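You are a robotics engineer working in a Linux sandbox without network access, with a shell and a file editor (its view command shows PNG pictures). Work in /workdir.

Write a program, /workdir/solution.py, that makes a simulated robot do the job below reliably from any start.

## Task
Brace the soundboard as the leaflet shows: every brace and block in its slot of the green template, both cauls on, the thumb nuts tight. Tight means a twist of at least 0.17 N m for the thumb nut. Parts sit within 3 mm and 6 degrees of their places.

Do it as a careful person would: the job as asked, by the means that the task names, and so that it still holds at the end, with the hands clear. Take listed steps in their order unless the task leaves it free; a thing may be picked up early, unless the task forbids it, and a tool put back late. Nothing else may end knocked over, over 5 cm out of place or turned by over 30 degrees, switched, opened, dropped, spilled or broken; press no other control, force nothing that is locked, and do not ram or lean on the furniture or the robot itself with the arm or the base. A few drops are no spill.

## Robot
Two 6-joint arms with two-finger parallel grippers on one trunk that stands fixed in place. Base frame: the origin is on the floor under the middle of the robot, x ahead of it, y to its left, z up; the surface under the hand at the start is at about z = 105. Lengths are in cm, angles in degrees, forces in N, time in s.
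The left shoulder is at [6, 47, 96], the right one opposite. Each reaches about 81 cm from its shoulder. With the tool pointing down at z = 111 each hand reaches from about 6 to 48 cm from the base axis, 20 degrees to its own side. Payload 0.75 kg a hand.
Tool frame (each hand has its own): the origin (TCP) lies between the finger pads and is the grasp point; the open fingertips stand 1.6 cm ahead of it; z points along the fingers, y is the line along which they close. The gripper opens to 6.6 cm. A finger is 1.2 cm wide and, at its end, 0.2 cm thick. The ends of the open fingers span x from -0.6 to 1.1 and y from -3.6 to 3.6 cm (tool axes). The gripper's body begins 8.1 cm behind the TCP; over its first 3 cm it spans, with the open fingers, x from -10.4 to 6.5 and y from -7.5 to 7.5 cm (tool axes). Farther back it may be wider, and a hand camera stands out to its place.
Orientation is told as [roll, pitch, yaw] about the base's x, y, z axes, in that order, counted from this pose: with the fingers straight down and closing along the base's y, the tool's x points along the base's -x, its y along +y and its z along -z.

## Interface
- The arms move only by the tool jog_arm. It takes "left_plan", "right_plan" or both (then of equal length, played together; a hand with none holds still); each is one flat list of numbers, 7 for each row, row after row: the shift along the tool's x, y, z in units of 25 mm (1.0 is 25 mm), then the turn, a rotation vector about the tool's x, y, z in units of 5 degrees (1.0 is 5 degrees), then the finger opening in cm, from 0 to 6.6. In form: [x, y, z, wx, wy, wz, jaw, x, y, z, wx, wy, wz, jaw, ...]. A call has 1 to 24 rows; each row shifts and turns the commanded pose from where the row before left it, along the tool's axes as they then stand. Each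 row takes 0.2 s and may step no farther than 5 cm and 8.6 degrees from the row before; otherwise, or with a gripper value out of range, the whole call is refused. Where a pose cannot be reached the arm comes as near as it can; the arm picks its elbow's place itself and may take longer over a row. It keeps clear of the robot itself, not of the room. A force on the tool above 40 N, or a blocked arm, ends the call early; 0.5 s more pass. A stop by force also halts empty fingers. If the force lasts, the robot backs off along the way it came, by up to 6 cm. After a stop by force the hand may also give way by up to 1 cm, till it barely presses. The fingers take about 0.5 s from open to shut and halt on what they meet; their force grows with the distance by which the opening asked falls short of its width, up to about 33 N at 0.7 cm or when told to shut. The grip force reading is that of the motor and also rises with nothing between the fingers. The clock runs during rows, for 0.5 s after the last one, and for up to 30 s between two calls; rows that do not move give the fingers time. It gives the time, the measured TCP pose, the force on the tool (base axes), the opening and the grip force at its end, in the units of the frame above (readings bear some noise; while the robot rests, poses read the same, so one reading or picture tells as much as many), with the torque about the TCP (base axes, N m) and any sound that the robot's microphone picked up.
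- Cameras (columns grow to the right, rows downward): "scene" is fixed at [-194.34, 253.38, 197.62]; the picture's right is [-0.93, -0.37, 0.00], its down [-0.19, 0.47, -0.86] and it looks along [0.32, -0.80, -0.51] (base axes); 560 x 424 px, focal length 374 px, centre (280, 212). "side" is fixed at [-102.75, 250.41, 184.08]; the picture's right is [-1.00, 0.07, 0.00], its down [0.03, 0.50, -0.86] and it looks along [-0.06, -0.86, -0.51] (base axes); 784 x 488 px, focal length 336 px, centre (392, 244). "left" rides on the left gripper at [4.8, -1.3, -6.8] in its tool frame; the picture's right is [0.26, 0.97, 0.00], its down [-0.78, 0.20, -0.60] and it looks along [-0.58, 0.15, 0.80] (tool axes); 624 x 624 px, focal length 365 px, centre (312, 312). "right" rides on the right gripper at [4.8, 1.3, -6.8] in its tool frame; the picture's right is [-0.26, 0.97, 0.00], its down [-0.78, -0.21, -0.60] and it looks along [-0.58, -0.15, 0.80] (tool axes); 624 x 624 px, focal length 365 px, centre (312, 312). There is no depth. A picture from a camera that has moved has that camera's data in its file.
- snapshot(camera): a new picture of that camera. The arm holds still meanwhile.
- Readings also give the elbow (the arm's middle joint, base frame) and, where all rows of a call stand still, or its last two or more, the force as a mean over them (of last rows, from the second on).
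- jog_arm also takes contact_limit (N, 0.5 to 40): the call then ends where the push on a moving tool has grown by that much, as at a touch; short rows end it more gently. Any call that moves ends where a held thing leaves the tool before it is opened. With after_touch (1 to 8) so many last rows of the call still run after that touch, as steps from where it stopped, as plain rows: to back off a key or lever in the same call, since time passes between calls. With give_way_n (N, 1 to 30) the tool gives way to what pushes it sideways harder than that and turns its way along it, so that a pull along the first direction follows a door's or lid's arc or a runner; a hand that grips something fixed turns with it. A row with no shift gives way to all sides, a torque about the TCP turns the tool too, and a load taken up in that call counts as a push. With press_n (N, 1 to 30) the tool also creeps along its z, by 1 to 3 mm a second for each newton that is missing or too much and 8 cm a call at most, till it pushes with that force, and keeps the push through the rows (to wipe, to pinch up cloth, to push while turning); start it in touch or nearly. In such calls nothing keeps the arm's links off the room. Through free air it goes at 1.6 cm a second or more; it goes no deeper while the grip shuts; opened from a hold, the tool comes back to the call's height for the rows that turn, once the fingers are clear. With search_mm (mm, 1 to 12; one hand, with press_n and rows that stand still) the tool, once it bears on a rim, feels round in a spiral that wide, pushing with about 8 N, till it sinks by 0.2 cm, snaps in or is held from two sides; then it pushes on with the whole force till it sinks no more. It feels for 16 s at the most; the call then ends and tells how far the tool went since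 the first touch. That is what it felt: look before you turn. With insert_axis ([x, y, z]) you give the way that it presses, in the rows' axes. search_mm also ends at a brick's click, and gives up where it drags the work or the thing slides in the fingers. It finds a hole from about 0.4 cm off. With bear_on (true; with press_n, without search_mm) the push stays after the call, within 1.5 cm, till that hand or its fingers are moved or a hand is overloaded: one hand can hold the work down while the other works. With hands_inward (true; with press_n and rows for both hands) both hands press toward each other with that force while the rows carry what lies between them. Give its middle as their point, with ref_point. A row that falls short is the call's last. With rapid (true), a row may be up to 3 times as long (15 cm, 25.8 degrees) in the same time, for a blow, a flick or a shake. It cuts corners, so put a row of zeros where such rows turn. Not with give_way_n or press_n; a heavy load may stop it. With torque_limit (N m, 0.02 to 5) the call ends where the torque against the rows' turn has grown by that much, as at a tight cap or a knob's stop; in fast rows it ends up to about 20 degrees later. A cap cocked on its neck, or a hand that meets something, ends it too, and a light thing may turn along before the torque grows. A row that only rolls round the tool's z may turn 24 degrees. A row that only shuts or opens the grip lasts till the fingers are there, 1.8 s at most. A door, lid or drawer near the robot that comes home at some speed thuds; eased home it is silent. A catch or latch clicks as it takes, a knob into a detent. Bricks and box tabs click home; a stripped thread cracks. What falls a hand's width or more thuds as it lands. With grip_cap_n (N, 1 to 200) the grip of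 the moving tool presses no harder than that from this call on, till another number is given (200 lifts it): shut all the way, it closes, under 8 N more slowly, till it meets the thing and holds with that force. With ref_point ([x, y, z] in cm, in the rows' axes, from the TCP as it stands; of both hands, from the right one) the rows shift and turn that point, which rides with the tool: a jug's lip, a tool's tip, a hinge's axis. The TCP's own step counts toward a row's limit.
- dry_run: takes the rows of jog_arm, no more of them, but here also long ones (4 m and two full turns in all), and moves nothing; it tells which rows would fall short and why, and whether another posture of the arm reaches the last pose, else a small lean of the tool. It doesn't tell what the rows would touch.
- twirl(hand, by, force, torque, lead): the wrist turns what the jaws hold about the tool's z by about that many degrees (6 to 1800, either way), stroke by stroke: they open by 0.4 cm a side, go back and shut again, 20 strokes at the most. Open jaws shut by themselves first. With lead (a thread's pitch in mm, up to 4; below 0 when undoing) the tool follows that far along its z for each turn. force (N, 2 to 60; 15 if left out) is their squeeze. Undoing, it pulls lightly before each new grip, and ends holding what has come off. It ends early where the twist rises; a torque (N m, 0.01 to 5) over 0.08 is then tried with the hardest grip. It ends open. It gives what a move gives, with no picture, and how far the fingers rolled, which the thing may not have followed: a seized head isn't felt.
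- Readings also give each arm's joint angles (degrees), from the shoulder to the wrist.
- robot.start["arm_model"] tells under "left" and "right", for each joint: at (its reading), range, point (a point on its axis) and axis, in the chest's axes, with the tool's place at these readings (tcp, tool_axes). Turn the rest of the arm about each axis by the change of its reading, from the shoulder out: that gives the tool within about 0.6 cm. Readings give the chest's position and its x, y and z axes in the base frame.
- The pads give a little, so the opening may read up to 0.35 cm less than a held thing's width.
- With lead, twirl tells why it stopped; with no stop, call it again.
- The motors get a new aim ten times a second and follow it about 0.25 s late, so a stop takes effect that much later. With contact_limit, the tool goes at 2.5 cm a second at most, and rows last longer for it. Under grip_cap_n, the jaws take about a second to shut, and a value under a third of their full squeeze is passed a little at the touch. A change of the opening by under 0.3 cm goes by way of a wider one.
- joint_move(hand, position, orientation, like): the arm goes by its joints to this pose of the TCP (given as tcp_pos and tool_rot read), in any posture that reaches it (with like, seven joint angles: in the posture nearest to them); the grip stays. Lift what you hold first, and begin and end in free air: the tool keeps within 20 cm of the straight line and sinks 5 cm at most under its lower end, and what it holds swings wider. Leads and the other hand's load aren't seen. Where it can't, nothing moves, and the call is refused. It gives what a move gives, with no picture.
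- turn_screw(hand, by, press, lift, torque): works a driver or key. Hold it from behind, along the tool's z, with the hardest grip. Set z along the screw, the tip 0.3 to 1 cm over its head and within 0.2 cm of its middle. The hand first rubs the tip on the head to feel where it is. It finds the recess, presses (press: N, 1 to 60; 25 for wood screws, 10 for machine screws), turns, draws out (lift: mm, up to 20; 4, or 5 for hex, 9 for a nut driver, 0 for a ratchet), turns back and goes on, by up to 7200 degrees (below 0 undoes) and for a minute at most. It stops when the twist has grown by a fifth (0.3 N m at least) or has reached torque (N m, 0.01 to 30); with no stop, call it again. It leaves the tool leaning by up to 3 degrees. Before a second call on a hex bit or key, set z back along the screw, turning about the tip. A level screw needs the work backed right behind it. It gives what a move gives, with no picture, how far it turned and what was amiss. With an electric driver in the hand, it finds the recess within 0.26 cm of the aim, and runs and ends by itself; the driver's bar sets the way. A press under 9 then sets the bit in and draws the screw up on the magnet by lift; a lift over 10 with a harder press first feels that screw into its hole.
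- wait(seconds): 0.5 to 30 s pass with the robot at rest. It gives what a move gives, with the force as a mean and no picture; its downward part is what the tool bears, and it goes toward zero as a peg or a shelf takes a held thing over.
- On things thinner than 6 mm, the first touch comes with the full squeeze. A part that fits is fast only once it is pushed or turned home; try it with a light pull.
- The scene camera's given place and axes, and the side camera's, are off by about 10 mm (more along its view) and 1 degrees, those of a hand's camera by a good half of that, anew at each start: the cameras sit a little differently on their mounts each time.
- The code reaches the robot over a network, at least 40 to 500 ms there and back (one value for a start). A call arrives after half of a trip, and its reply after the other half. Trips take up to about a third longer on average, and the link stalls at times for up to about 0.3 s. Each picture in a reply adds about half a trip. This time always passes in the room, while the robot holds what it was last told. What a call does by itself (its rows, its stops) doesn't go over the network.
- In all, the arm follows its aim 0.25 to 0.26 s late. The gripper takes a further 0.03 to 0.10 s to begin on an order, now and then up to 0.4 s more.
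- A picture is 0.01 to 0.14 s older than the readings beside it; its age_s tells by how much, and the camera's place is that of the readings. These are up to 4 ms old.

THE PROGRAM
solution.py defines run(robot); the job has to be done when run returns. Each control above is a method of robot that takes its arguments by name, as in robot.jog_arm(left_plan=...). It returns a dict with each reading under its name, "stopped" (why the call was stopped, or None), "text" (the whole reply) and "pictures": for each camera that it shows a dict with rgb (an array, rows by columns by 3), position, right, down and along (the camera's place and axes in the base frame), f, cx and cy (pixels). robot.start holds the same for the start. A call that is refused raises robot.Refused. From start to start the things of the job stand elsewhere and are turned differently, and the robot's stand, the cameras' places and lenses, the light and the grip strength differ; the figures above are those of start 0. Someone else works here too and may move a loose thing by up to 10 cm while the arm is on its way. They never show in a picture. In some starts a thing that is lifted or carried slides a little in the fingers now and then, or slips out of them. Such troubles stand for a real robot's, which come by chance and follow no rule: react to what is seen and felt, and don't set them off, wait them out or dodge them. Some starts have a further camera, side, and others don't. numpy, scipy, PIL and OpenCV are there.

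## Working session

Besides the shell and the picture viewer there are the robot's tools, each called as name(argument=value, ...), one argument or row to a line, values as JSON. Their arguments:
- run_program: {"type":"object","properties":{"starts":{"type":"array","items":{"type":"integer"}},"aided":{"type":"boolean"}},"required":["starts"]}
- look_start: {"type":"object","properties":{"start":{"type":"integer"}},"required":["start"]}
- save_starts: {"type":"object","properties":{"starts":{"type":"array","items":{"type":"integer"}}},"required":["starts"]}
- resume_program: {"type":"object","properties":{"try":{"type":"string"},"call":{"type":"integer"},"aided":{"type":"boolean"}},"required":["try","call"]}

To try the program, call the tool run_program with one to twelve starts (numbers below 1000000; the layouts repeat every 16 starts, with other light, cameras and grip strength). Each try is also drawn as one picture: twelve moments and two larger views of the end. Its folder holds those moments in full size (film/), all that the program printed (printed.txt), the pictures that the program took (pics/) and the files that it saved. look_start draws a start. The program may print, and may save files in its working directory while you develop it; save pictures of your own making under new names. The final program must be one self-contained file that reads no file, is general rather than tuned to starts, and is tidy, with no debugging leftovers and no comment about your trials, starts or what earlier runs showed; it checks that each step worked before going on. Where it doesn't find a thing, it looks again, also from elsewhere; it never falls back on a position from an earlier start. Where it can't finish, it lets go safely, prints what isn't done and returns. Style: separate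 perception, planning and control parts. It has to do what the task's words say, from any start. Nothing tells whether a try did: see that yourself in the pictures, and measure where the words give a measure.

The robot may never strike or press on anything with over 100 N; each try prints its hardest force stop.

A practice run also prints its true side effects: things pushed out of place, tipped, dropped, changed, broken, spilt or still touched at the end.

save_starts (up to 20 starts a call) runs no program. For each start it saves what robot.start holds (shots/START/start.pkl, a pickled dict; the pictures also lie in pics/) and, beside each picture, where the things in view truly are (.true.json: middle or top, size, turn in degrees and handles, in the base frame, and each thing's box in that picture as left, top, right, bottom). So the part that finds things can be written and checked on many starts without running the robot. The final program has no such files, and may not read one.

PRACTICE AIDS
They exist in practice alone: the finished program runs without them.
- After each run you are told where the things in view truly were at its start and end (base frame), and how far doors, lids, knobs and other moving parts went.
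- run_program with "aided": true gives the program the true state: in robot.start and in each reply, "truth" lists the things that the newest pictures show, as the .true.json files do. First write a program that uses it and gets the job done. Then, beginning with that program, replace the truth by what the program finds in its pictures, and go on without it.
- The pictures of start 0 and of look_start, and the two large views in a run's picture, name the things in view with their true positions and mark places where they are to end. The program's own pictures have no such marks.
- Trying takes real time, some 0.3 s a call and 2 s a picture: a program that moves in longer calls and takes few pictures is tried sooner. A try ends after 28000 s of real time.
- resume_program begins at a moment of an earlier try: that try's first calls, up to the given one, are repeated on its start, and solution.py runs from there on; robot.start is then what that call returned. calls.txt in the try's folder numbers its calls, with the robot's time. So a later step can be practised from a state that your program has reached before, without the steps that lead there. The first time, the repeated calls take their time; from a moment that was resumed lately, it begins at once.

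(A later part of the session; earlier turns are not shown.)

run_program(
  starts=[0,1,2,3,4,5,6,7],
  aided=true,
)

```text
start 0: the program ran to its end; ended at 36 s after 28 calls; force stops 0; side effects: none; picture: runs/004_start0/film.png
truly, at the start (base frame, cm): lower cross brace middle [47.8, 35.2, 80.8], turned -3.0 degrees; upper cross brace middle [48.3, 38.6, 80.8], turned -1.0 degrees; long tone bar middle [45.5, 61.2, 80.6], turned -46.0 degrees; short tone bar middle [50.5, 47.2, 80.6], turned -120.0 degrees; shoulder bar middle [70.7, 51.8, 80.8], turned -65.0 degrees; finger brace middle [33.4, 32.3, 80.6], turned 0.0 degrees; short brace middle [37.1, 55.8, 80.6], turned -110.0 degrees; finger brace middle [41.9, 46.2, 80.6], turned -20.0 degrees; short brace middle [51.3, 31.6, 80.6], turned -9.0 degrees; neck block middle [56.5, -46.7, 83.0], turned -179.0 degrees; tail block middle [40.1, -46.1, 83.2], turned -122.0 degrees; walnut caul middle [51.1, -19.4, 80.7], turned 4.0 degrees; walnut caul middle [47.9, -28.0, 80.7], turned 1.0 degrees; thumb nut middle [49.3, -41.4, 80.7], turned -39.0 degrees; bracing board middle [50.0, 7.0, 83.3], turned -90.0 degrees
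truly, at the end (base frame, cm): lower cross brace middle [47.8, 35.2, 80.8], turned -3.0 degrees; upper cross brace middle [48.3, 38.6, 80.8], turned -1.0 degrees; long tone bar middle [45.5, 61.2, 80.6], turned -46.0 degrees; short tone bar middle [50.5, 47.2, 80.6], turned -120.0 degrees; shoulder bar middle [70.7, 51.8, 80.8], turned -65.0 degrees; finger brace middle [33.4, 32.3, 80.6], turned 0.0 degrees; short brace middle [37.1, 55.8, 80.6], turned -110.0 degrees; short brace middle [62.1, -40.6, 80.6], turned -129.0 degrees; finger brace middle [41.9, 46.2, 80.6], turned -20.0 degrees; short brace middle [51.3, 31.6, 80.6], turned -9.0 degrees; short brace middle [43.7, -35.3, 80.6], turned -48.0 degrees; neck block middle [56.5, -46.7, 83.0], turned -179.0 degrees; tail block middle [40.1, -46.1, 83.2], turned -122.0 degrees; walnut caul middle [51.1, -19.4, 80.7], turned 4.0 degrees; walnut caul middle [47.9, -28.0, 80.7], turned 1.0 degrees; thumb nut middle [49.3, -41.4, 80.7], turned -39.0 degrees
, 0.6, -0.2] F [-6.4, 3.5, -4.7] q [33.7, 4.6, 0.0, 77.6, 0.1, 98.5, 33.5] gap 6.64 0.0 None 1.9
GO right [ 32. -40. 113.] [ 0. 10.  0.] -> [32.01, -40.09, 112.98] [-0.6, 9.6, 0.0] F [0.0, -0.1, 1.1] q [13.7, -9.7, 0.0, 87.9, 1.8, 111.2, 14.1] gap 6.6 0.0 None 4.7
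GO left [ 32.  42. 113.] [ 0. 10.  0.] -> [32.33, 41.93, 112.84] [-0.4, 9.9, -0.1] F [6.5, -1.8, 3.3] q [9.4, -9.8, 0.0, 88.3, 2.1, 111.2, 9.9] gap 6.64 0.2 None 6.7
GO left [ 32.  42. 113.] [ 0. 10.  0.] -> [32.31, 42.0, 112.85] [-0.4, 10.0, -0.1] F [5.9, -1.2, 3.1] q [9.3, -9.8, 0.0, 88.4, 2.1, 111.3, 9.8] gap 6.64 0.0 None 7.8
GO left [ 48.  46. 110.] [ 0. 10.  0.] -> [47.98, 45.94, 109.96] [-0.7, 10.2, -0.2] F [-11.4, -0.1, -6.7] q [1.0, 21.6, 0.0, 53.1, 1.0, 115.5, 1.2] gap 6.64 0.0 None 10.2
GO left [ 50.  32. 108.] [  0.   0. -10.] -> [49.83, 32.09, 107.94] [-0.3, 0.7, -9.9] F [-10.2, 3.0, -4.0] q [18.6, 23.1, 0.0, 54.0, 0.4, 103.5, 8.7] gap 6.64 0.0 None 12.5
GO left [ 38.  14. 110.] [  0.  10. -30.] -> [38.41, 13.49, 109.95] [-0.6, 7.9, -29.9] F [-15.5, 13.9, -16.1] q [44.8, 34.5, 0.0, 31.2, 3.0, 121.8, 16.4] gap 6.64 0.1 None 15.3
GO left [ 40.   8. 100.] [  0.  -5. -45.] -> [40.11, 8.0, 99.05] [0.1, -3.7, -45.0] F [7.6, -9.4, 1.4] q [49.0, 31.0, 0.0, 58.4, -0.3, 87.0, 3.9] gap 6.64 0.1 None 17.4
GO left [ 32.  42. 113.] [ 0. 10.  0.] -> [32.09, 42.0, 112.58] [-0.4, 10.8, -0.1] F [-0.2, 0.1, -4.0] q [9.3, -9.8, 0.0, 89.0, 2.3, 111.4, 9.8] gap 6.64 0.0 None 21.4
GO right [ 32. -42. 113.] [ 0. 10.  0.] -> [32.25, -41.79, 112.81] [-0.6, 10.1, 0.0] F [5.3, 0.7, 3.6] q [10.2, -9.6, 0.0, 88.3, 1.3, 111.4, 10.6] gap 6.6 0.0 None 22.6
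GO right [ 48. -46. 110.] [ 0. 10.  0.] -> [47.93, -45.86, 109.9] [-0.4, 10.2, 0.0] F [-10.5, 1.0, -6.0] q [1.6, 21.4, 0.0, 53.5, -0.1, 115.3, 1.5] gap 6.6 0.1 None 25.1
GO right [ 50. -32. 108.] [ 0.  0. 10.] -> [49.73, -32.07, 107.73] [-0.8, 0.7, 10.2] F [-9.0, -3.4, -3.7] q [19.1, 23.0, 0.0, 54.6, -0.7, 103.3, 8.7] gap 6.6 0.1 None 27.3
GO right [ 38. -14. 110.] [-0. 10. 30.] -> [37.92, -13.91, 109.45] [-1.3, 10.4, 30.0] F [-2.7, -3.1, -1.6] q [45.4, 34.9, 0.0, 31.8, 1.8, 123.8, 16.1] gap 6.6 0.1 None 30.2
GO right [ 40.  -8. 100.] [-0. -5. 45.] -> [40.17, -8.16, 98.34] [-1.2, -3.0, 44.8] F [8.5, 9.1, 2.1] q [49.2, 31.4, 0.0, 59.0, -1.5, 86.7, 4.5] gap 6.6 0.0 None 32.2
GO right [ 32. -42. 113.] [ 0. 10.  0.] -> [32.12, -41.75, 112.55] [-0.6, 10.6, 0.2] F [2.8, 1.4, -1.8] q [10.5, -9.6, 0.0, 88.8, 1.4, 111.4, 10.6] gap 6.6 0.0 None 36.3
real 48.726709604263306

start 1: the program ran to its end; ended at 38 s after 28 calls; force stops 0; side effects: none; picture: runs/004_start1/film.png
truly, at the start (base frame, cm): lower cross brace middle [45.7, 27.1, 80.8], turned 87.0 degrees; upper cross brace middle [73.7, 35.7, 80.8], turned -6.0 degrees; long tone bar middle [79.4, 56.4, 80.6], turned -169.0 degrees; shoulder bar middle [56.6, 45.1, 80.8], turned 10.0 degrees; finger brace middle [64.1, 59.3, 80.6], turned -122.0 degrees; short brace middle [57.6, 59.5, 80.6], turned 64.0 degrees; short brace middle [50.5, -46.9, 80.6], turned -62.0 degrees; neck block middle [62.5, -43.0, 83.0], turned 109.0 degrees; tail block middle [52.7, -34.9, 83.2], turned -85.0 degrees; walnut caul middle [65.6, -19.4, 80.7], turned 0.0 degrees; walnut caul middle [64.1, -24.8, 80.7], turned 4.0 degrees; thumb nut middle [75.7, -41.5, 80.7], turned 153.0 degrees; thumb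 nut middle [61.3, -36.7, 80.7], turned -109.0 degrees; thumb nut middle [79.4, -31.8, 80.7], turned -173.0 degrees
truly, at the end (base frame, cm): lower cross brace middle [45.7, 27.1, 80.8], turned 87.0 degrees; upper cross brace middle [73.7, 35.7, 80.8], turned -6.0 degrees; long tone bar middle [79.4, 56.4, 80.6], turned -169.0 degrees; short tone bar middle [75.0, 43.7, 80.6], turned 21.0 degrees; shoulder bar middle [56.6, 45.1, 80.8], turned 10.0 degrees; finger brace middle [64.1, 59.3, 80.6], turned -122.0 degrees; short brace middle [57.6, 59.5, 80.6], turned 64.0 degrees; short brace middle [50.5, -46.9, 80.6], turned -62.0 degrees; finger brace middle [51.9, 49.4, 80.6], turned -4.0 degrees; short brace middle [61.5, 51.5, 80.6], turned -69.0 degrees; short brace middle [62.9, -29.5, 80.6], turned -16.0 degrees; neck block middle [62.5, -43.0, 83.0], turned 109.0 degrees; tail block middle [52.7, -34.9, 83.2], turned -85.0 degrees; walnut caul middle [65.6, -19.4, 80.7], turned 0.0 degrees; walnut caul middle [64.1, -24.8, 80.7], turned 4.0 degrees; thumb nut middle [75.7, -41.5, 80.7], turned 153.0 degrees
2] F [-4.9, -6.3, -5.6] q [-52.7, 2.3, 0.0, 72.6, -0.1, 106.1, -52.6] gap 6.61 0.1 None 2.0
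GO right [ 32. -40. 113.] [ 0. 10.  0.] -> [32.35, -39.94, 112.9] [-0.6, 9.7, 0.0] F [5.8, 1.5, 3.5] q [13.7, -9.0, 0.0, 87.4, 1.9, 111.2, 14.1] gap 6.57 0.1 None 4.2
GO left [ 32.  42. 113.] [ 0. 10.  0.] -> [31.84, 42.12, 112.64] [1.2, 9.9, 0.3] F [-5.3, 1.8, -5.2] q [10.2, -10.7, 0.0, 89.7, 0.7, 111.0, 10.5] gap 6.61 0.0 None 7.5
GO left [ 32.  42. 113.] [ 0. 10.  0.] -> [31.84, 42.09, 112.71] [1.2, 9.8, 0.4] F [-5.6, 1.0, -6.0] q [10.3, -10.6, 0.0, 89.5, 0.7, 111.1, 10.7] gap 6.61 0.1 None 8.7
GO left [ 48.  46. 110.] [ 0. 10.  0.] -> [47.93, 45.87, 109.77] [0.9, 10.2, 0.1] F [-11.4, -0.1, -6.7] q [1.8, 21.4, 0.0, 53.8, -0.6, 115.0, 1.6] gap 6.61 0.0 None 11.2
GO left [ 50.  32. 108.] [  0.   0. -10.] -> [49.79, 32.09, 107.54] [1.0, 0.9, -10.0] F [-9.2, 3.7, -3.9] q [19.2, 23.2, 0.0, 54.7, -0.8, 103.2, 8.9] gap 6.61 0.0 None 13.5
GO left [ 38.  14. 110.] [  0.  10. -30.] -> [38.02, 14.01, 109.1] [1.5, 10.7, -29.8] F [-11.0, 10.0, -8.3] q [45.2, 34.7, 0.0, 32.8, 1.7, 123.2, 16.1] gap 6.61 0.0 None 16.4
GO left [ 40.   8. 100.] [  0.  -5. -45.] -> [40.17, 8.19, 97.99] [1.1, -2.7, -45.0] F [7.9, -8.1, 1.5] q [49.1, 31.6, 0.0, 59.4, -1.2, 86.4, 4.1] gap 6.61 0.1 None 18.4
GO left [ 32.  42. 113.] [ 0. 10.  0.] -> [32.16, 41.82, 112.2] [1.1, 11.0, 0.1] F [0.3, -1.2, -3.1] q [10.5, -9.4, 0.0, 89.4, 1.0, 111.1, 10.7] gap 6.61 0.0 None 22.5
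GO right [ 32. -42. 113.] [ 0. 10.  0.] -> [32.22, -41.77, 112.94] [-0.3, 9.8, 0.1] F [5.4, 1.5, 2.7] q [10.2, -9.9, 0.0, 88.3, 1.5, 111.4, 10.5] gap 6.57 0.0 None 23.8
GO right [ 48. -46. 110.] [ 0. 10.  0.] -> [47.99, -45.81, 109.97] [-0.1, 9.9, 0.1] F [-10.6, 0.2, -5.7] q [1.6, 21.4, 0.0, 53.4, 0.1, 115.2, 1.5] gap 6.57 0.1 None 26.3
GO right [ 50. -32. 108.] [ 0.  0. 10.] -> [49.93, -31.95, 107.81] [-0.5, 0.8, 10.2] F [-9.5, -3.3, -4.4] q [19.1, 23.7, 0.0, 53.3, -0.4, 103.9, 8.8] gap 6.57 0.1 None 28.6
GO right [ 38. -14. 110.] [-0. 10. 30.] -> [38.12, -13.93, 109.66] [-1.1, 10.4, 29.8] F [-9.9, -9.0, -7.5] q [45.1, 35.8, 0.0, 29.7, 2.1, 124.9, 16.2] gap 6.57 0.2 None 31.5
GO right [ 40.  -8. 100.] [-0. -5. 45.] -> [40.27, -8.01, 98.46] [-0.8, -3.3, 45.0] F [8.5, 9.3, 2.4] q [49.1, 31.6, 0.0, 58.4, -1.0, 86.8, 4.0] gap 6.57 0.0 None 33.6
GO right [ 32. -42. 113.] [ 0. 10.  0.] -> [32.13, -41.87, 112.56] [-0.6, 10.7, -0.3] F [1.5, 1.1, -2.2] q [10.1, -9.6, 0.0, 88.8, 1.4, 111.5, 10.7] gap 6.57 0.1 None 37.6
real 50.02556848526001

start 2: the program ran to its end; ended at 39 s after 28 calls; force stops 0; side effects: none; picture: runs/004_start2/film.png
truly, at the start (base frame, cm): lower cross brace middle [57.1, 47.1, 80.8], turned 159.0 degrees; upper cross brace middle [49.6, 31.8, 80.8], turned -1.0 degrees; long tone bar middle [32.3, 38.4, 80.6], turned 99.0 degrees; short tone bar middle [41.9, 36.5, 80.6], turned -164.0 degrees; shoulder bar middle [55.9, 23.2, 80.8], turned 6.0 degrees; finger brace middle [72.2, 30.0, 80.6], turned -135.0 degrees; short brace middle [72.3, 25.3, 80.6], turned -173.0 degrees; short brace middle [67.6, -46.7, 80.6], turned 23.0 degrees; finger brace middle [39.2, 43.9, 80.6], turned -157.0 degrees; short brace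 middle [35.4, 26.1, 80.6], turned -43.0 degrees; neck block middle [46.2, -58.3, 83.0], turned 116.0 degrees; tail block middle [51.6, -46.3, 83.2], turned 83.0 degrees; walnut caul middle [48.8, -31.1, 80.7], turned -2.0 degrees; walnut caul middle [47.9, -36.3, 80.7], turned 3.0 degrees; thumb nut middle [56.5, -41.3, 80.7], turned 70.0 degrees; thumb nut middle [65.2, -42.5, 80.7], turned 97.0 degrees
truly, at the end (base frame, cm): lower cross brace middle [57.1, 47.1, 80.8], turned 159.0 degrees; upper cross brace middle [49.6, 31.8, 80.8], turned -1.0 degrees; long tone bar middle [32.3, 38.4, 80.6], turned 99.0 degrees; short tone bar middle [41.9, 36.5, 80.6], turned -164.0 degrees; shoulder bar middle [55.9, 23.2, 80.8], turned 6.0 degrees; finger brace middle [72.2, 30.0, 80.6], turned -135.0 degrees; short brace middle [72.3, 25.3, 80.6], turned -173.0 degrees; short brace middle [67.6, -46.7, 80.6], turned 23.0 degrees; finger brace middle [39.2, 43.9, 80.6], turned -157.0 degrees; short brace middle [35.4, 26.1, 80.6], turned -43.0 degrees; short brace middle [59.9, -49.7, 80.6], turned 3.0 degrees; neck block middle [46.2, -58.3, 83.0], turned 116.0 degrees; tail block middle [51.6, -46.3, 83.2], turned 83.0 degrees; walnut caul middle [48.8, -31.1, 80.7], turned -2.0 degrees; walnut caul middle [47.9, -36.3, 80.7], turned 3.0 degrees; thumb nut middle [56.5, -41.3, 80.7], turned 70.0 degrees
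0.2, -0.1] F [-3.9, 6.4, -6.0] q [60.0, 13.7, 0.0, 58.5, -0.1, 108.4, 59.8] gap 6.61 0.0 None 2.0
GO right [ 32. -40. 113.] [ 0. 10.  0.] -> [32.32, -40.01, 112.83] [0.9, 9.9, 0.2] F [7.1, 2.1, 2.9] q [12.7, -9.1, 0.0, 87.7, 3.2, 110.9, 13.4] gap 6.61 0.1 None 5.2
GO left [ 32.  42. 113.] [ 0. 10.  0.] -> [32.14, 42.05, 112.83] [-0.9, 10.3, -0.2] F [1.9, -0.7, 1.1] q [8.9, -10.0, 0.0, 88.7, 2.7, 111.4, 9.4] gap 6.61 0.0 None 8.4
GO left [ 32.  42. 113.] [ 0. 10.  0.] -> [32.11, 42.07, 112.83] [-0.9, 10.4, -0.3] F [3.0, -0.1, 1.3] q [8.9, -10.0, 0.0, 88.7, 2.6, 111.4, 9.4] gap 6.61 0.1 None 9.6
GO left [ 48.  46. 110.] [ 0. 10.  0.] -> [47.88, 45.92, 109.66] [-1.0, 10.5, -0.3] F [-10.0, -0.3, -4.4] q [0.9, 21.4, 0.0, 54.1, 1.2, 115.0, 1.1] gap 6.61 0.1 None 12.1
GO left [ 50.  32. 108.] [  0.   0. -10.] -> [49.77, 32.16, 107.91] [-1.0, 0.7, -10.0] F [-9.5, 2.6, -4.5] q [18.3, 22.9, 0.0, 54.5, 1.1, 103.2, 8.5] gap 6.61 0.0 None 14.4
GO left [ 38.  14. 110.] [  0.  10. -30.] -> [38.36, 13.8, 110.04] [-0.7, 9.1, -30.0] F [-11.4, 10.4, -11.1] q [44.5, 35.2, 0.0, 29.8, 3.6, 123.7, 16.3] gap 6.61 0.0 None 17.3
GO left [ 40.   8. 100.] [  0.  -5. -45.] -> [40.12, 7.99, 98.98] [-0.2, -3.7, -44.9] F [8.9, -10.6, 2.8] q [48.8, 31.0, 0.0, 58.5, 0.0, 86.8, 3.8] gap 6.61 0.1 None 19.4
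GO left [ 32.  42. 113.] [ 0. 10.  0.] -> [32.09, 41.98, 112.39] [-0.7, 11.3, -0.4] F [0.2, -0.2, -3.2] q [9.1, -9.6, 0.0, 89.3, 2.6, 111.4, 9.4] gap 6.61 0.1 None 23.5
GO right [ 32. -42. 113.] [ 0. 10.  0.] -> [32.35, -41.98, 112.84] [1.0, 10.2, 0.4] F [6.0, 1.2, 3.0] q [8.9, -9.7, 0.0, 88.3, 2.7, 111.4, 9.3] gap 6.61 0.0 None 24.8
GO right [ 48. -46. 110.] [ 0. 10.  0.] -> [47.9, -46.02, 109.64] [1.1, 10.2, 0.4] F [-11.1, 0.4, -5.5] q [0.8, 21.2, 0.0, 54.4, 1.3, 114.7, 0.9] gap 6.61 0.1 None 27.3
GO right [ 50. -32. 108.] [ 0.  0. 10.] -> [49.77, -31.99, 107.88] [0.7, 0.7, 10.4] F [-9.5, -3.1, -4.3] q [18.6, 23.0, 0.0, 54.3, 0.8, 103.3, 8.3] gap 6.61 0.1 None 29.6
GO right [ 38. -14. 110.] [-0. 10. 30.] -> [38.01, -14.04, 110.09] [0.5, 9.8, 30.0] F [-9.3, -8.4, -5.7] q [44.5, 34.5, 0.0, 31.1, 3.5, 123.8, 16.3] gap 6.61 0.0 None 32.5
GO right [ 40.  -8. 100.] [-0. -5. 45.] -> [40.15, -7.94, 98.88] [0.1, -3.8, 44.8] F [10.2, 10.9, 1.9] q [48.9, 31.0, 0.0, 58.6, -0.2, 86.6, 4.1] gap 6.61 0.1 None 34.6
GO right [ 32. -42. 113.] [ 0. 10.  0.] -> [32.23, -41.94, 112.36] [0.6, 11.1, 0.2] F [0.3, 1.0, -3.7] q [9.2, -9.4, 0.0, 89.0, 2.4, 111.3, 9.6] gap 6.61 0.2 None 38.7
real 46.49660110473633

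start 3: the program ran to its end; ended at 40 s after 28 calls; force stops 0; side effects: none; picture: runs/004_start3/film.png
truly, at the start (base frame, cm): lower cross brace middle [48.0, 20.3, 80.8], turned -3.0 degrees; upper cross brace middle [47.4, 24.8, 80.8], turned -1.0 degrees; long tone bar middle [62.3, 39.7, 80.6], turned 174.0 degrees; short tone bar middle [72.4, 29.3, 80.6], turned -57.0 degrees; shoulder bar middle [48.7, 40.1, 80.8], turned -90.0 degrees; finger brace middle [41.6, 29.9, 80.6], turned -161.0 degrees; short brace middle [40.5, 37.7, 80.6], turned -155.0 degrees; finger brace middle [33.6, 40.9, 80.6], turned -36.0 degrees; short brace middle [31.4, 20.6, 80.6], turned 88.0 degrees; short brace middle [72.1, -36.7, 80.6], turned -44.0 degrees; neck block middle [32.5, -47.1, 83.0], turned 73.0 degrees; tail block middle [65.4, -49.1, 83.2], turned 148.0 degrees; walnut caul middle [51.3, -36.5, 80.7], turned 2.0 degrees; walnut caul middle [49.5, -40.8, 80.7], turned 0.0 degrees; thumb nut middle [54.3, -47.0, 80.7], turned -35.0 degrees; bracing board middle [50.0, -8.0, 83.3], turned -90.0 degrees
truly, at the end (base frame, cm): lower cross brace middle [48.0, 20.3, 80.8], turned -3.0 degrees; upper cross brace middle [47.4, 24.8, 80.8], turned -1.0 degrees; long tone bar middle [62.3, 39.7, 80.6], turned 174.0 degrees; short tone bar middle [72.4, 29.3, 80.6], turned -57.0 degrees; shoulder bar middle [48.7, 40.1, 80.8], turned -90.0 degrees; finger brace middle [41.6, 29.9, 80.6], turned -161.0 degrees; short brace middle [40.5, 37.7, 80.6], turned -155.0 degrees; short brace middle [42.7, -52.8, 80.6], turned -12.0 degrees; finger brace middle [33.6, 40.9, 80.6], turned -36.0 degrees; short brace middle [31.4, 20.6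, 80.6], turned 88.0 degrees; short brace middle [72.1, -36.7, 80.6], turned -44.0 degrees; neck block middle [32.5, -47.1, 83.0], turned 73.0 degrees; tail block middle [65.4, -49.1, 83.2], turned 148.0 degrees; walnut caul middle [51.3, -36.5, 80.7], turned 2.0 degrees; walnut caul middle [49.5, -40.8, 80.7], turned 0.0 degrees; thumb nut middle [42.2, -56.9, 80.7], turned 122.0 degrees
 106.35] [1.0, 0.7, -0.3] F [-3.5, 5.1, -3.3] q [51.4, 13.7, 0.0, 71.4, 0.0, 96.2, 51.1] gap 6.6 0.0 None 2.1
GO right [ 32. -40. 113.] [ 0. 10.  0.] -> [32.31, -39.86, 112.81] [0.4, 10.1, 0.3] F [4.8, 1.3, 1.2] q [13.2, -9.0, 0.0, 87.6, 2.9, 111.1, 13.8] gap 6.59 0.1 None 5.0
GO left [ 32.  42. 113.] [ 0. 10.  0.] -> [32.02, 42.07, 112.55] [-0.6, 11.0, 0.1] F [-0.5, -0.3, -3.7] q [9.0, -9.8, 0.0, 89.1, 2.5, 111.6, 9.8] gap 6.6 0.0 None 8.1
GO left [ 32.  42. 113.] [ 0. 10.  0.] -> [32.01, 42.08, 112.6] [-0.6, 11.0, 0.0] F [-0.7, -0.1, -4.0] q [9.0, -9.8, 0.0, 89.0, 2.5, 111.6, 9.8] gap 6.6 0.1 None 9.3
GO left [ 48.  46. 110.] [ 0. 10.  0.] -> [48.04, 45.98, 109.73] [-0.9, 10.2, -0.2] F [-11.5, -0.5, -5.7] q [0.9, 21.7, 0.0, 53.5, 1.1, 115.1, 1.1] gap 6.6 0.0 None 11.9
GO left [ 50.  32. 108.] [  0.   0. -10.] -> [49.79, 31.91, 108.01] [-0.5, 0.4, -9.9] F [-5.8, 1.5, -1.2] q [18.8, 23.0, 0.0, 54.2, 0.6, 103.2, 9.0] gap 6.6 0.1 None 14.4
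GO left [ 38.  14. 110.] [  0.  10. -30.] -> [38.04, 14.1, 110.12] [0.0, 10.0, -30.1] F [-9.3, 9.0, -7.8] q [44.7, 35.0, 0.0, 30.2, 3.1, 124.5, 16.0] gap 6.6 0.0 None 17.4
GO left [ 40.   8. 100.] [  0.  -5. -45.] -> [40.13, 8.06, 99.26] [0.1, -4.1, -44.9] F [7.8, -7.5, 2.9] q [48.9, 30.5, 0.0, 58.8, -0.4, 86.7, 4.0] gap 6.6 0.0 None 19.6
GO left [ 32.  42. 113.] [ 0. 10.  0.] -> [32.13, 41.98, 112.6] [-0.7, 11.2, -0.1] F [0.4, -0.9, -3.8] q [9.1, -9.5, 0.0, 88.7, 2.7, 111.8, 9.8] gap 6.6 0.1 None 23.9
GO right [ 32. -42. 113.] [ 0. 10.  0.] -> [32.43, -41.93, 112.9] [0.6, 10.3, 0.3] F [5.9, 2.9, 2.0] q [9.2, -9.4, 0.0, 87.9, 2.4, 111.6, 9.6] gap 6.59 0.0 None 25.3
GO right [ 48. -46. 110.] [ 0. 10.  0.] -> [48.09, -45.81, 109.71] [0.7, 10.3, 0.2] F [-11.3, -0.1, -7.1] q [1.2, 21.9, 0.0, 53.1, 1.0, 115.3, 1.3] gap 6.59 0.1 None 27.9
GO right [ 50. -32. 108.] [ 0.  0. 10.] -> [49.74, -31.98, 107.99] [0.4, 0.5, 10.2] F [-9.9, -3.4, -4.4] q [18.7, 22.9, 0.0, 54.3, 0.5, 103.3, 8.6] gap 6.59 0.0 None 30.3
GO right [ 38. -14. 110.] [-0. 10. 30.] -> [38.24, -13.97, 110.0] [0.1, 9.8, 30.2] F [-10.8, -10.3, -8.0] q [44.6, 35.4, 0.0, 29.5, 3.1, 124.5, 15.9] gap 6.59 0.0 None 33.4
GO right [ 40.  -8. 100.] [-0. -5. 45.] -> [40.13, -8.07, 99.16] [0.0, -3.9, 45.1] F [9.4, 10.5, 3.0] q [48.8, 30.6, 0.0, 58.8, -0.2, 86.7, 3.7] gap 6.59 0.0 None 35.6
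GO right [ 32. -42. 113.] [ 0. 10.  0.] -> [32.21, -41.86, 112.49] [0.6, 11.1, 0.1] F [2.3, 1.0, -2.7] q [9.3, -9.4, 0.0, 88.8, 2.6, 111.5, 9.9] gap 6.59 0.1 None 39.9
real 47.29571294784546

start 4: the program ran to its end; ended at 38 s after 28 calls; force stops 0; side effects: none; picture: runs/004_start4/film.png
truly, at the start (base frame, cm): lower cross brace middle [48.2, 33.2, 80.8], turned 1.0 degrees; upper cross brace middle [52.3, 38.0, 80.8], turned 5.0 degrees; long tone bar middle [35.1, 52.2, 80.6], turned -85.0 degrees; short tone bar middle [46.8, 57.6, 80.6], turned 102.0 degrees; shoulder bar middle [43.5, 42.5, 80.8], turned 0.0 degrees; finger brace middle [78.9, 38.5, 80.6], turned -30.0 degrees; short brace middle [63.0, -32.4, 80.6], turned 13.0 degrees; finger brace middle [41.3, 47.8, 80.6], turned -115.0 degrees; short brace middle [76.0, 53.3, 80.6], turned -94.0 degrees; neck block middle [43.3, -51.0, 83.0], turned 82.0 degrees; tail block middle [77.8, -19.6, 83.2], turned 11.0 degrees; walnut caul middle [49.3, -19.5, 80.7], turned 3.0 degrees; walnut caul middle [52.8, -26.4, 80.7], turned -4.0 degrees; thumb nut middle [61.5, -45.9, 80.7], turned 86.0 degrees; thumb nut middle [37.8, -36.8, 80.7], turned 78.0 degrees; thumb nut middle [49.2, -44.9, 80.7], turned 126.0 degrees
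truly, at the end (base frame, cm): lower cross brace middle [48.2, 33.2, 80.8], turned 1.0 degrees; upper cross brace middle [52.3, 38.0, 80.8], turned 5.0 degrees; long tone bar middle [35.1, 52.2, 80.6], turned -85.0 degrees; short tone bar middle [46.8, 57.6, 80.6], turned 102.0 degrees; shoulder bar middle [43.5, 42.5, 80.8], turned 0.0 degrees; finger brace middle [78.9, 38.5, 80.6], turned -30.0 degrees; short brace middle [59.9, 54.6, 80.6], turned -66.0 degrees; short brace middle [63.0, -32.4, 80.6], turned 13.0 degrees; finger brace middle [41.3, 47.8, 80.6], turned -115.0 degrees; short brace middle [76.0, 53.3, 80.6], turned -94.0 degrees; short brace middle [35.4, -45.9, 80.6], turned 18.0 degrees; neck block middle [43.3, -51.0, 83.0], turned 82.0 degrees; tail block middle [77.8, -19.6, 83.2], turned 11.0 degrees; walnut caul middle [49.3, -19.5, 80.7], turned 3.0 degrees; walnut caul middle [52.8, -26.4, 80.7], turned -4.0 degrees; thumb nut middle [48.7, -34.5, 80.7], turned -154.0 degrees
4.42] [0.3, 0.4, -0.1] F [-4.9, 3.1, -5.2] q [38.7, 1.7, 0.0, 71.7, 0.1, 107.2, 38.6] gap 6.61 0.0 None 2.2
GO right [ 32. -40. 113.] [ 0. 10.  0.] -> [32.26, -39.97, 112.79] [0.8, 9.9, 0.0] F [5.3, 1.0, 2.8] q [12.8, -9.3, 0.0, 87.9, 3.2, 110.8, 13.7] gap 6.58 0.0 None 5.6
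GO left [ 32.  42. 113.] [ 0. 10.  0.] -> [32.23, 41.85, 112.83] [-0.4, 10.0, -0.2] F [6.8, -1.2, 3.4] q [9.6, -9.9, 0.0, 88.5, 2.2, 111.2, 10.0] gap 6.61 0.1 None 7.6
GO left [ 32.  42. 113.] [ 0. 10.  0.] -> [32.18, 41.87, 112.82] [-0.4, 10.1, -0.3] F [6.1, -1.8, 3.0] q [9.6, -9.9, 0.0, 88.6, 2.2, 111.3, 9.9] gap 6.61 0.0 None 8.8
GO left [ 48.  46. 110.] [ 0. 10.  0.] -> [48.0, 45.9, 109.91] [-0.6, 10.2, 0.0] F [-9.3, 0.2, -5.2] q [1.1, 21.7, 0.0, 53.0, 0.9, 115.5, 1.4] gap 6.61 0.0 None 11.3
GO left [ 50.  32. 108.] [  0.   0. -10.] -> [49.85, 32.06, 107.84] [-0.5, 0.8, -10.0] F [-8.4, 3.0, -3.3] q [18.6, 23.3, 0.0, 54.0, 0.6, 103.5, 8.6] gap 6.61 0.0 None 13.6
GO left [ 38.  14. 110.] [  0.  10. -30.] -> [38.02, 13.95, 110.04] [0.3, 9.6, -30.2] F [-7.9, 9.7, -6.3] q [45.0, 34.7, 0.0, 30.7, 2.6, 123.9, 16.0] gap 6.61 0.0 None 16.4
GO left [ 40.   8. 100.] [  0.  -5. -45.] -> [40.16, 7.96, 98.99] [0.1, -3.7, -44.8] F [8.1, -9.3, 3.2] q [48.9, 31.1, 0.0, 58.3, -0.3, 87.0, 4.1] gap 6.61 0.0 None 18.6
GO left [ 32.  42. 113.] [ 0. 10.  0.] -> [32.17, 41.84, 112.53] [-0.4, 10.5, -0.2] F [2.8, -1.3, -0.9] q [9.6, -9.8, 0.0, 89.0, 2.3, 111.1, 10.0] gap 6.61 0.0 None 22.6
GO right [ 32. -42. 113.] [ 0. 10.  0.] -> [32.29, -41.97, 112.77] [1.1, 10.1, 0.1] F [6.9, 2.1, 3.7] q [8.9, -9.9, 0.0, 88.6, 2.8, 111.0, 9.6] gap 6.58 0.1 None 24.0
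GO right [ 48. -46. 110.] [ 0. 10.  0.] -> [47.88, -45.99, 109.73] [1.2, 10.2, 0.1] F [-10.8, 0.2, -6.9] q [0.8, 21.2, 0.0, 54.2, 1.5, 114.9, 1.2] gap 6.58 0.0 None 26.5
GO right [ 50. -32. 108.] [ 0.  0. 10.] -> [49.74, -32.09, 107.99] [0.8, 0.8, 10.1] F [-9.3, -3.6, -5.4] q [18.4, 23.0, 0.0, 54.1, 0.9, 103.6, 8.5] gap 6.58 0.0 None 28.8
GO right [ 38. -14. 110.] [-0. 10. 30.] -> [37.93, -14.1, 110.06] [0.3, 9.8, 30.0] F [-6.5, -5.2, -4.2] q [44.7, 34.1, 0.0, 31.9, 3.3, 123.5, 16.2] gap 6.58 0.0 None 31.7
GO right [ 40.  -8. 100.] [-0. -5. 45.] -> [40.05, -7.9, 99.41] [0.3, -4.0, 44.8] F [7.8, 10.0, 2.8] q [48.9, 30.8, 0.0, 58.0, 0.0, 87.3, 4.0] gap 6.58 0.0 None 33.8
GO right [ 32. -42. 113.] [ 0. 10.  0.] -> [31.97, -41.98, 112.38] [0.8, 11.0, 0.2] F [0.8, -0.2, -3.5] q [9.1, -10.0, 0.0, 89.6, 2.6, 111.1, 9.6] gap 6.58 0.0 None 37.9
real 50.24405765533447

start 5: the program ran to its end; ended at 48 s after 28 calls; force stops 0; side effects: none; picture: runs/004_start5/film.png
truly, at the start (base frame, cm): lower cross brace middle [49.3, 36.2, 80.8], turned 1.0 degrees; upper cross brace middle [52.8, 32.6, 80.8], turned 0.0 degrees; long tone bar middle [52.5, 50.0, 80.6], turned 170.0 degrees; short tone bar middle [65.5, 42.9, 80.6], turned 93.0 degrees; shoulder bar middle [45.7, 42.2, 80.8], turned 3.0 degrees; short brace middle [38.5, 49.2, 80.6], turned -89.0 degrees; finger brace middle [34.4, 52.4, 80.6], turned -120.0 degrees; short brace middle [60.4, 44.1, 80.6], turned -68.0 degrees; neck block middle [33.8, -44.9, 83.0], turned 83.0 degrees; tail block middle [55.2, -37.3, 83.2], turned 65.0 degrees; walnut caul middle [54.6, -20.6, 80.7], turned -1.0 degrees; walnut caul middle [60.0, -27.0, 80.7], turned -2.0 degrees; thumb nut middle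 [67.2, -32.0, 80.7], turned 168.0 degrees; thumb nut middle [31.0, -22.4, 80.7], turned 121.0 degrees; bracing board middle [50.0, 7.0, 83.3], turned -90.0 degrees
truly, at the end (base frame, cm): lower cross brace middle [49.3, 36.2, 80.8], turned 1.0 degrees; upper cross brace middle [52.8, 32.6, 80.8], turned 0.0 degrees; long tone bar middle [52.5, 50.0, 80.6], turned 170.0 degrees; short tone bar middle [65.5, 42.9, 80.6], turned 93.0 degrees; shoulder bar middle [45.7, 42.2, 80.8], turned 3.0 degrees; finger brace middle [67.6, 54.1, 80.6], turned -109.0 degrees; short brace middle [38.5, 49.2, 80.6], turned -89.0 degrees; short brace middle [44.7, -33.0, 80.6], turned 115.0 degrees; finger brace middle [34.4, 52.4, 80.6], turned -120.0 degrees; short brace middle [60.4, 44.1, 80.6], turned -68.0 degrees; short brace middle [63.4, -38.3, 80.6], turned -31.0 degrees; neck block middle [33.8, -44.9, 83.0], turned 83.0 degrees; tail block middle [55.2, -37.3, 83.2], turned 65.0 degrees; walnut caul middle [54.6, -20.6, 80.7], turned -1.0 degrees; walnut caul middle [60.0, -27.0, 80.7], turned -2.0 degrees; thumb nut middle [67.2, -32.0, 80.7], turned 168.0 degrees
16.97] [0.7, 0.6, -0.1] F [-4.4, 4.9, -6.0] q [49.0, 0.5, 0.0, 68.0, 0.0, 112.5, 48.9] gap 6.59 0.1 None 2.4
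GO right [ 32. -40. 113.] [ 0. 10.  0.] -> [32.07, -39.77, 112.87] [1.0, 10.2, -0.2] F [6.1, 1.6, 2.3] q [13.1, -9.3, 0.0, 87.9, 3.6, 111.1, 14.3] gap 6.6 0.1 None 6.1
GO left [ 32.  42. 113.] [ 0. 10.  0.] -> [32.19, 42.05, 112.98] [-0.7, 9.8, -0.3] F [3.0, -0.6, 3.1] q [9.0, -10.1, 0.0, 88.4, 2.4, 111.3, 9.5] gap 6.59 0.1 None 8.8
GO left [ 32.  42. 113.] [ 0. 10.  0.] -> [32.18, 42.06, 112.96] [-0.7, 9.9, -0.3] F [3.5, -1.6, 3.3] q [9.0, -10.1, 0.0, 88.5, 2.4, 111.3, 9.4] gap 6.59 0.1 None 10.3
GO left [ 48.  46. 110.] [ 0. 10.  0.] -> [47.7, 45.79, 109.5] [-0.8, 10.4, 0.0] F [-10.6, 0.0, -5.5] q [1.2, 20.8, 0.0, 55.4, 1.1, 114.3, 1.5] gap 6.59 0.1 None 13.5
GO left [ 50.  32. 108.] [  0.   0. -10.] -> [49.8, 32.19, 107.86] [-0.5, 0.8, -10.0] F [-9.3, 3.7, -3.8] q [18.4, 23.1, 0.0, 54.2, 0.6, 103.5, 8.5] gap 6.59 0.2 None 16.6
GO left [ 38.  14. 110.] [  0.  10. -30.] -> [38.17, 14.2, 110.01] [-0.1, 10.2, -30.0] F [-10.0, 9.5, -8.1] q [44.4, 35.0, 0.0, 30.4, 3.2, 124.5, 16.0] gap 6.59 0.1 None 20.2
GO left [ 40.   8. 100.] [  0.  -5. -45.] -> [40.11, 7.89, 99.09] [0.0, -3.6, -44.7] F [6.4, -8.4, 1.1] q [49.0, 31.3, 0.0, 57.8, -0.3, 87.4, 4.3] gap 6.59 0.1 None 23.1
GO left [ 32.  42. 113.] [ 0. 10.  0.] -> [32.19, 41.75, 112.49] [-0.6, 10.9, 0.2] F [2.1, -0.6, -1.4] q [9.5, -9.5, 0.0, 88.9, 2.6, 111.3, 10.4] gap 6.59 0.1 None 27.9
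GO right [ 32. -42. 113.] [ 0. 10.  0.] -> [32.06, -41.98, 112.91] [0.9, 10.3, 0.1] F [6.5, 1.9, 2.7] q [9.0, -10.1, 0.0, 88.6, 2.7, 111.6, 9.7] gap 6.6 0.1 None 29.9
GO right [ 48. -46. 110.] [ 0. 10.  0.] -> [47.85, -45.98, 109.69] [1.1, 10.2, 0.2] F [-9.0, -0.2, -5.1] q [0.8, 21.1, 0.0, 54.5, 1.4, 114.7, 1.1] gap 6.6 0.1 None 33.2
GO right [ 50. -32. 108.] [ 0.  0. 10.] -> [49.72, -32.17, 108.21] [0.6, 0.5, 10.2] F [-8.5, -3.1, -3.3] q [18.4, 22.8, 0.0, 54.0, 0.6, 103.6, 8.4] gap 6.6 0.1 None 36.2
GO right [ 38. -14. 110.] [-0. 10. 30.] -> [37.91, -14.06, 110.16] [0.3, 9.7, 30.3] F [-9.4, -9.0, -6.2] q [44.7, 34.0, 0.0, 31.8, 3.2, 123.6, 16.0] gap 6.6 0.1 None 39.8
GO right [ 40.  -8. 100.] [-0. -5. 45.] -> [40.24, -7.97, 99.11] [0.2, -4.1, 45.0] F [9.2, 10.5, 1.6] q [48.8, 30.9, 0.0, 58.5, -0.1, 86.6, 3.7] gap 6.6 0.1 None 42.6
GO right [ 32. -42. 113.] [ 0. 10.  0.] -> [31.91, -41.89, 112.52] [0.9, 11.2, 0.2] F [0.6, -0.2, -3.6] q [9.2, -9.9, 0.0, 89.3, 2.8, 111.6, 9.8] gap 6.6 0.0 None 47.5
real 55.53010392189026

start 6: the program ran to its end; ended at 51 s after 28 calls; force stops 0; side effects: none; picture: runs/004_start6/film.png
truly, at the start (base frame, cm): lower cross brace middle [65.9, 34.1, 80.8], turned 172.0 degrees; upper cross brace middle [53.3, 39.4, 80.8], turned -1.0 degrees; long tone bar middle [53.8, 51.3, 80.6], turned -14.0 degrees; short tone bar middle [78.7, 44.9, 80.6], turned -123.0 degrees; shoulder bar middle [48.4, 43.5, 80.8], turned 3.0 degrees; short brace middle [69.9, 54.5, 80.6], turned -135.0 degrees; finger brace middle [47.2, 58.6, 80.6], turned 146.0 degrees; short brace middle [37.6, 55.3, 80.6], turned -40.0 degrees; neck block middle [38.1, -39.2, 83.0], turned 155.0 degrees; tail block middle [73.7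, -48.1, 83.2], turned -161.0 degrees; walnut caul middle [54.2, -19.2, 80.7], turned -2.0 degrees; walnut caul middle [55.2, -24.3, 80.7], turned 1.0 degrees; thumb nut middle [37.5, -28.6, 80.7], turned -177.0 degrees; thumb nut middle [64.6, -30.0, 80.7], turned -146.0 degrees; thumb nut middle [76.7, -31.3, 80.7], turned -132.0 degrees; bracing board middle [55.0, 7.0, 83.3], turned -90.0 degrees
truly, at the end (base frame, cm): lower cross brace middle [65.9, 34.1, 80.8], turned 172.0 degrees; upper cross brace middle [53.3, 39.4, 80.8], turned -1.0 degrees; long tone bar middle [53.8, 51.3, 80.6], turned -14.0 degrees; short tone bar middle [78.7, 44.9, 80.6], turned -123.0 degrees; shoulder bar middle [48.4, 43.5, 80.8], turned 3.0 degrees; finger brace middle [62.9, 59.8, 80.6], turned -14.0 degrees; short brace middle [69.9, 54.5, 80.6], turned -135.0 degrees; short brace middle [54.0, -49.0, 80.6], turned 161.0 degrees; finger brace middle [47.2, 58.6, 80.6], turned 146.0 degrees; short brace middle [37.6, 55.3, 80.6], turned -40.0 degrees; short brace middle [51.7, -42.2, 80.6], turned 133.0 degrees; neck block middle [38.1, -39.2, 83.0], turned 155.0 degrees; tail block middle [73.7, -48.1, 83.2], turned -161.0 degrees; walnut caul middle [54.2, -19.2, 80.7], turned -2.0 degrees; walnut caul middle [55.2, -24.3, 80.7], turned 1.0 degrees; thumb nut middle [49.5, -33.1, 80.7], turned 28.0 degrees
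, -0.2] F [-4.2, 4.0, -6.3] q [49.0, -0.1, 0.0, 64.9, 0.1, 115.9, 48.8] gap 6.59 0.0 None 2.6
GO right [ 32. -40. 113.] [ 0. 10.  0.] -> [32.09, -40.14, 112.79] [0.9, 10.3, 0.2] F [5.9, 0.5, 2.0] q [12.5, -9.4, 0.0, 88.1, 3.3, 111.2, 13.2] gap 6.59 0.1 None 6.1
GO left [ 32.  42. 113.] [ 0. 10.  0.] -> [32.06, 42.01, 113.06] [-0.4, 9.9, 0.1] F [4.1, -0.1, 3.7] q [9.3, -10.2, 0.0, 88.3, 2.2, 111.6, 10.0] gap 6.59 0.1 None 8.9
GO left [ 32.  42. 113.] [ 0. 10.  0.] -> [32.09, 42.17, 113.05] [-0.5, 10.0, 0.0] F [3.1, -0.3, 3.2] q [9.0, -10.2, 0.0, 88.4, 2.2, 111.6, 9.6] gap 6.59 0.1 None 10.4
GO left [ 48.  46. 110.] [ 0. 10.  0.] -> [48.12, 46.11, 109.83] [-0.9, 10.3, -0.1] F [-7.7, -0.8, -3.7] q [0.7, 22.0, 0.0, 52.8, 1.1, 115.5, 1.1] gap 6.59 0.0 None 13.9
GO left [ 50.  32. 108.] [  0.   0. -10.] -> [49.87, 32.15, 107.92] [-0.7, 0.7, -10.2] F [-11.0, 3.3, -4.4] q [18.4, 23.2, 0.0, 54.0, 0.8, 103.4, 8.3] gap 6.59 0.1 None 17.1
GO left [ 38.  14. 110.] [  0.  10. -30.] -> [38.05, 13.94, 110.01] [0.0, 10.3, -30.0] F [-10.5, 10.3, -7.4] q [44.7, 35.8, 0.0, 28.8, 3.3, 125.3, 16.4] gap 6.59 0.1 None 20.9
GO left [ 40.   8. 100.] [  0.  -5. -45.] -> [40.21, 8.04, 98.81] [-0.2, -3.7, -44.6] F [9.6, -10.5, 2.2] q [48.8, 31.0, 0.0, 58.9, -0.1, 86.5, 4.1] gap 6.59 0.1 None 23.9
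GO left [ 32.  42. 113.] [ 0. 10.  0.] -> [31.88, 41.96, 112.75] [-0.5, 10.6, 0.0] F [0.7, -0.2, -1.4] q [9.3, -10.3, 0.0, 89.1, 2.4, 111.5, 10.0] gap 6.59 0.0 None 29.0
GO right [ 32. -42. 113.] [ 0. 10.  0.] -> [32.04, -42.08, 112.83] [1.0, 10.3, 0.3] F [6.8, 1.3, 2.2] q [8.8, -10.2, 0.0, 88.9, 2.7, 111.4, 9.3] gap 6.59 0.1 None 31.2
GO right [ 48. -46. 110.] [ 0. 10.  0.] -> [47.91, -46.09, 109.76] [1.1, 10.2, 0.4] F [-9.3, -0.4, -6.3] q [0.7, 21.4, 0.0, 53.9, 1.3, 115.0, 0.8] gap 6.59 0.0 None 34.6
GO right [ 50. -32. 108.] [ 0.  0. 10.] -> [49.84, -31.93, 107.94] [0.8, 0.7, 10.3] F [-8.3, -3.6, -4.8] q [18.6, 23.3, 0.0, 53.8, 0.9, 103.5, 8.5] gap 6.59 0.0 None 37.9
GO right [ 38. -14. 110.] [-0. 10. 30.] -> [38.06, -14.22, 110.04] [0.3, 10.0, 30.1] F [-5.4, -4.6, -2.9] q [44.4, 34.2, 0.0, 31.7, 3.3, 123.7, 15.9] gap 6.59 0.0 None 41.7
GO right [ 40.  -8. 100.] [-0. -5. 45.] -> [40.27, -7.73, 99.71] [0.1, -4.2, 44.9] F [5.7, 7.5, 3.1] q [48.9, 31.4, 0.0, 56.5, -0.1, 88.0, 4.0] gap 6.59 0.0 None 44.7
GO right [ 32. -42. 113.] [ 0. 10.  0.] -> [31.99, -41.85, 112.73] [1.0, 10.5, 0.1] F [4.6, 0.1, 1.5] q [9.2, -10.1, 0.0, 89.0, 2.8, 111.4, 10.0] gap 6.59 0.2 None 49.8
real 53.87089419364929

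start 7: the program ran to its end; ended at 45 s after 28 calls; force stops 0; side effects: none; picture: runs/004_start7/film.png
truly, at the start (base frame, cm): lower cross brace middle [55.6, 28.8, 80.8], turned 1.0 degrees; upper cross brace middle [72.3, 49.9, 80.8], turned -14.0 degrees; long tone bar middle [46.0, 46.0, 80.6], turned 54.0 degrees; short tone bar middle [44.4, 34.0, 80.6], turned -6.0 degrees; shoulder bar middle [48.5, 37.5, 80.8], turned 0.0 degrees; finger brace middle [75.5, 41.5, 80.6], turned 174.0 degrees; short brace middle [65.4, 33.1, 80.6], turned 22.0 degrees; finger brace middle [57.2, 57.1, 80.6], turned -2.0 degrees; short brace middle [42.2, 56.2, 80.6], turned 23.0 degrees; neck block middle [73.6, -27.2, 83.0], turned -148.0 degrees; tail block middle [35.6, -32.2, 83.2], turned 166.0 degrees; walnut caul middle [52.2, -24.3, 80.7], turned -1.0 degrees; walnut caul middle [54.4, -35.4, 80.7], turned 3.0 degrees; thumb nut middle [46.2, -43.0, 80.7], turned -21.0 degrees; thumb nut middle [58.3, -46.0, 80.7], turned 100.0 degrees; thumb nut middle [54.1, -55.3, 80.7], turned -4.0 degrees
truly, at the end (base frame, cm): lower cross brace middle [55.6, 28.8, 80.8], turned 1.0 degrees; upper cross brace middle [72.3, 49.9, 80.8], turned -14.0 degrees; long tone bar middle [46.0, 46.0, 80.6], turned 54.0 degrees; short tone bar middle [44.4, 34.0, 80.6], turned -6.0 degrees; shoulder bar middle [48.5, 37.5, 80.8], turned 0.0 degrees; finger brace middle [75.5, 41.5, 80.6], turned 174.0 degrees; short brace middle [65.4, 33.1, 80.6], turned 22.0 degrees; short brace middle [64.1, -47.9, 80.6], turned 71.0 degrees; finger brace middle [57.2, 57.1, 80.6], turned -2.0 degrees; short brace middle [42.2, 56.2, 80.6], turned 23.0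 degrees; short brace middle [65.9, -41.5, 80.6], turned -114.0 degrees; neck block middle [73.6, -27.2, 83.0], turned -148.0 degrees; tail block middle [35.6, -32.2, 83.2], turned 166.0 degrees; walnut caul middle [52.2, -24.3, 80.7], turned -1.0 degrees; walnut caul middle [54.4, -35.4, 80.7], turned 3.0 degrees; thumb nut middle [46.2, -43.0, 80.7], turned -21.0 degrees
1] F [-4.5, 5.9, -4.5] q [49.8, 5.2, 0.0, 69.9, 0.0, 105.5, 49.7] gap 6.63 0.1 None 2.4
GO right [ 32. -40. 113.] [ 0. 10.  0.] -> [31.85, -40.09, 112.98] [-0.6, 9.5, -0.1] F [-4.2, 0.5, -3.6] q [13.8, -10.0, 0.0, 88.3, 1.8, 111.1, 14.2] gap 6.59 0.1 None 5.6
GO left [ 32.  42. 113.] [ 0. 10.  0.] -> [32.16, 41.94, 112.9] [-0.6, 9.9, 0.2] F [5.4, -0.2, 2.1] q [9.3, -10.1, 0.0, 88.5, 2.4, 111.2, 10.2] gap 6.63 0.1 None 8.3
GO left [ 32.  42. 113.] [ 0. 10.  0.] -> [32.14, 41.95, 112.9] [-0.6, 10.0, 0.2] F [4.5, -0.9, 3.0] q [9.2, -10.1, 0.0, 88.6, 2.4, 111.3, 10.1] gap 6.63 0.0 None 9.7
GO left [ 48.  46. 110.] [ 0. 10.  0.] -> [47.93, 45.86, 109.73] [-0.7, 10.2, 0.1] F [-9.2, -0.3, -5.1] q [1.1, 21.4, 0.0, 53.9, 1.0, 114.9, 1.6] gap 6.63 0.0 None 12.8
GO left [ 50.  32. 108.] [  0.   0. -10.] -> [49.85, 32.12, 108.1] [-0.4, 0.4, -9.8] F [-6.4, 2.2, -2.8] q [18.5, 23.0, 0.0, 54.0, 0.5, 103.4, 8.7] gap 6.63 0.2 None 15.6
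GO left [ 38.  14. 110.] [  0.  10. -30.] -> [37.97, 13.93, 109.9] [0.0, 10.0, -29.9] F [-9.0, 9.9, -7.7] q [44.9, 34.8, 0.0, 31.0, 3.1, 123.9, 16.4] gap 6.63 0.0 None 19.0
GO left [ 40.   8. 100.] [  0.  -5. -45.] -> [40.1, 7.85, 98.95] [0.2, -3.6, -44.8] F [10.2, -11.4, 2.7] q [49.1, 31.3, 0.0, 58.0, -0.5, 87.1, 4.3] gap 6.63 0.1 None 21.6
GO left [ 32.  42. 113.] [ 0. 10.  0.] -> [32.03, 42.05, 112.52] [-0.6, 10.7, 0.1] F [2.3, -1.4, -1.7] q [9.1, -10.0, 0.0, 89.3, 2.4, 111.2, 9.9] gap 6.63 0.0 None 26.2
GO right [ 32. -42. 113.] [ 0. 10.  0.] -> [32.25, -41.98, 112.87] [-0.7, 9.8, -0.2] F [3.5, 1.6, 1.5] q [10.1, -9.8, 0.0, 88.4, 1.1, 111.3, 10.4] gap 6.59 0.0 None 28.0
GO right [ 48. -46. 110.] [ 0. 10.  0.] -> [47.88, -45.81, 109.96] [-0.7, 10.1, 0.0] F [-11.0, -0.6, -5.8] q [1.8, 21.4, 0.0, 53.4, -0.4, 115.4, 1.6] gap 6.59 0.0 None 31.0
GO right [ 50. -32. 108.] [ 0.  0. 10.] -> [49.84, -32.02, 107.79] [-0.7, 0.7, 10.0] F [-10.1, -2.9, -5.6] q [19.1, 23.3, 0.0, 54.1, -0.6, 103.5, 8.9] gap 6.59 0.1 None 33.8
GO right [ 38. -14. 110.] [-0. 10. 30.] -> [38.03, -13.81, 109.35] [-1.0, 10.4, 30.0] F [-9.9, -9.4, -7.3] q [45.2, 35.2, 0.0, 31.5, 2.1, 123.6, 16.1] gap 6.59 0.1 None 37.3
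GO right [ 40.  -8. 100.] [-0. -5. 45.] -> [40.22, -7.98, 98.59] [-0.9, -3.2, 44.7] F [6.4, 8.0, 3.3] q [49.2, 31.6, 0.0, 58.2, -1.2, 87.1, 4.5] gap 6.59 0.0 None 40.0
GO right [ 32. -42. 113.] [ 0. 10.  0.] -> [32.23, -41.73, 112.47] [-0.6, 10.7, 0.0] F [2.8, 1.4, -1.0] q [10.4, -9.4, 0.0, 88.8, 1.5, 111.3, 10.7] gap 6.59 0.0 None 44.6
real 50.789466857910156
```

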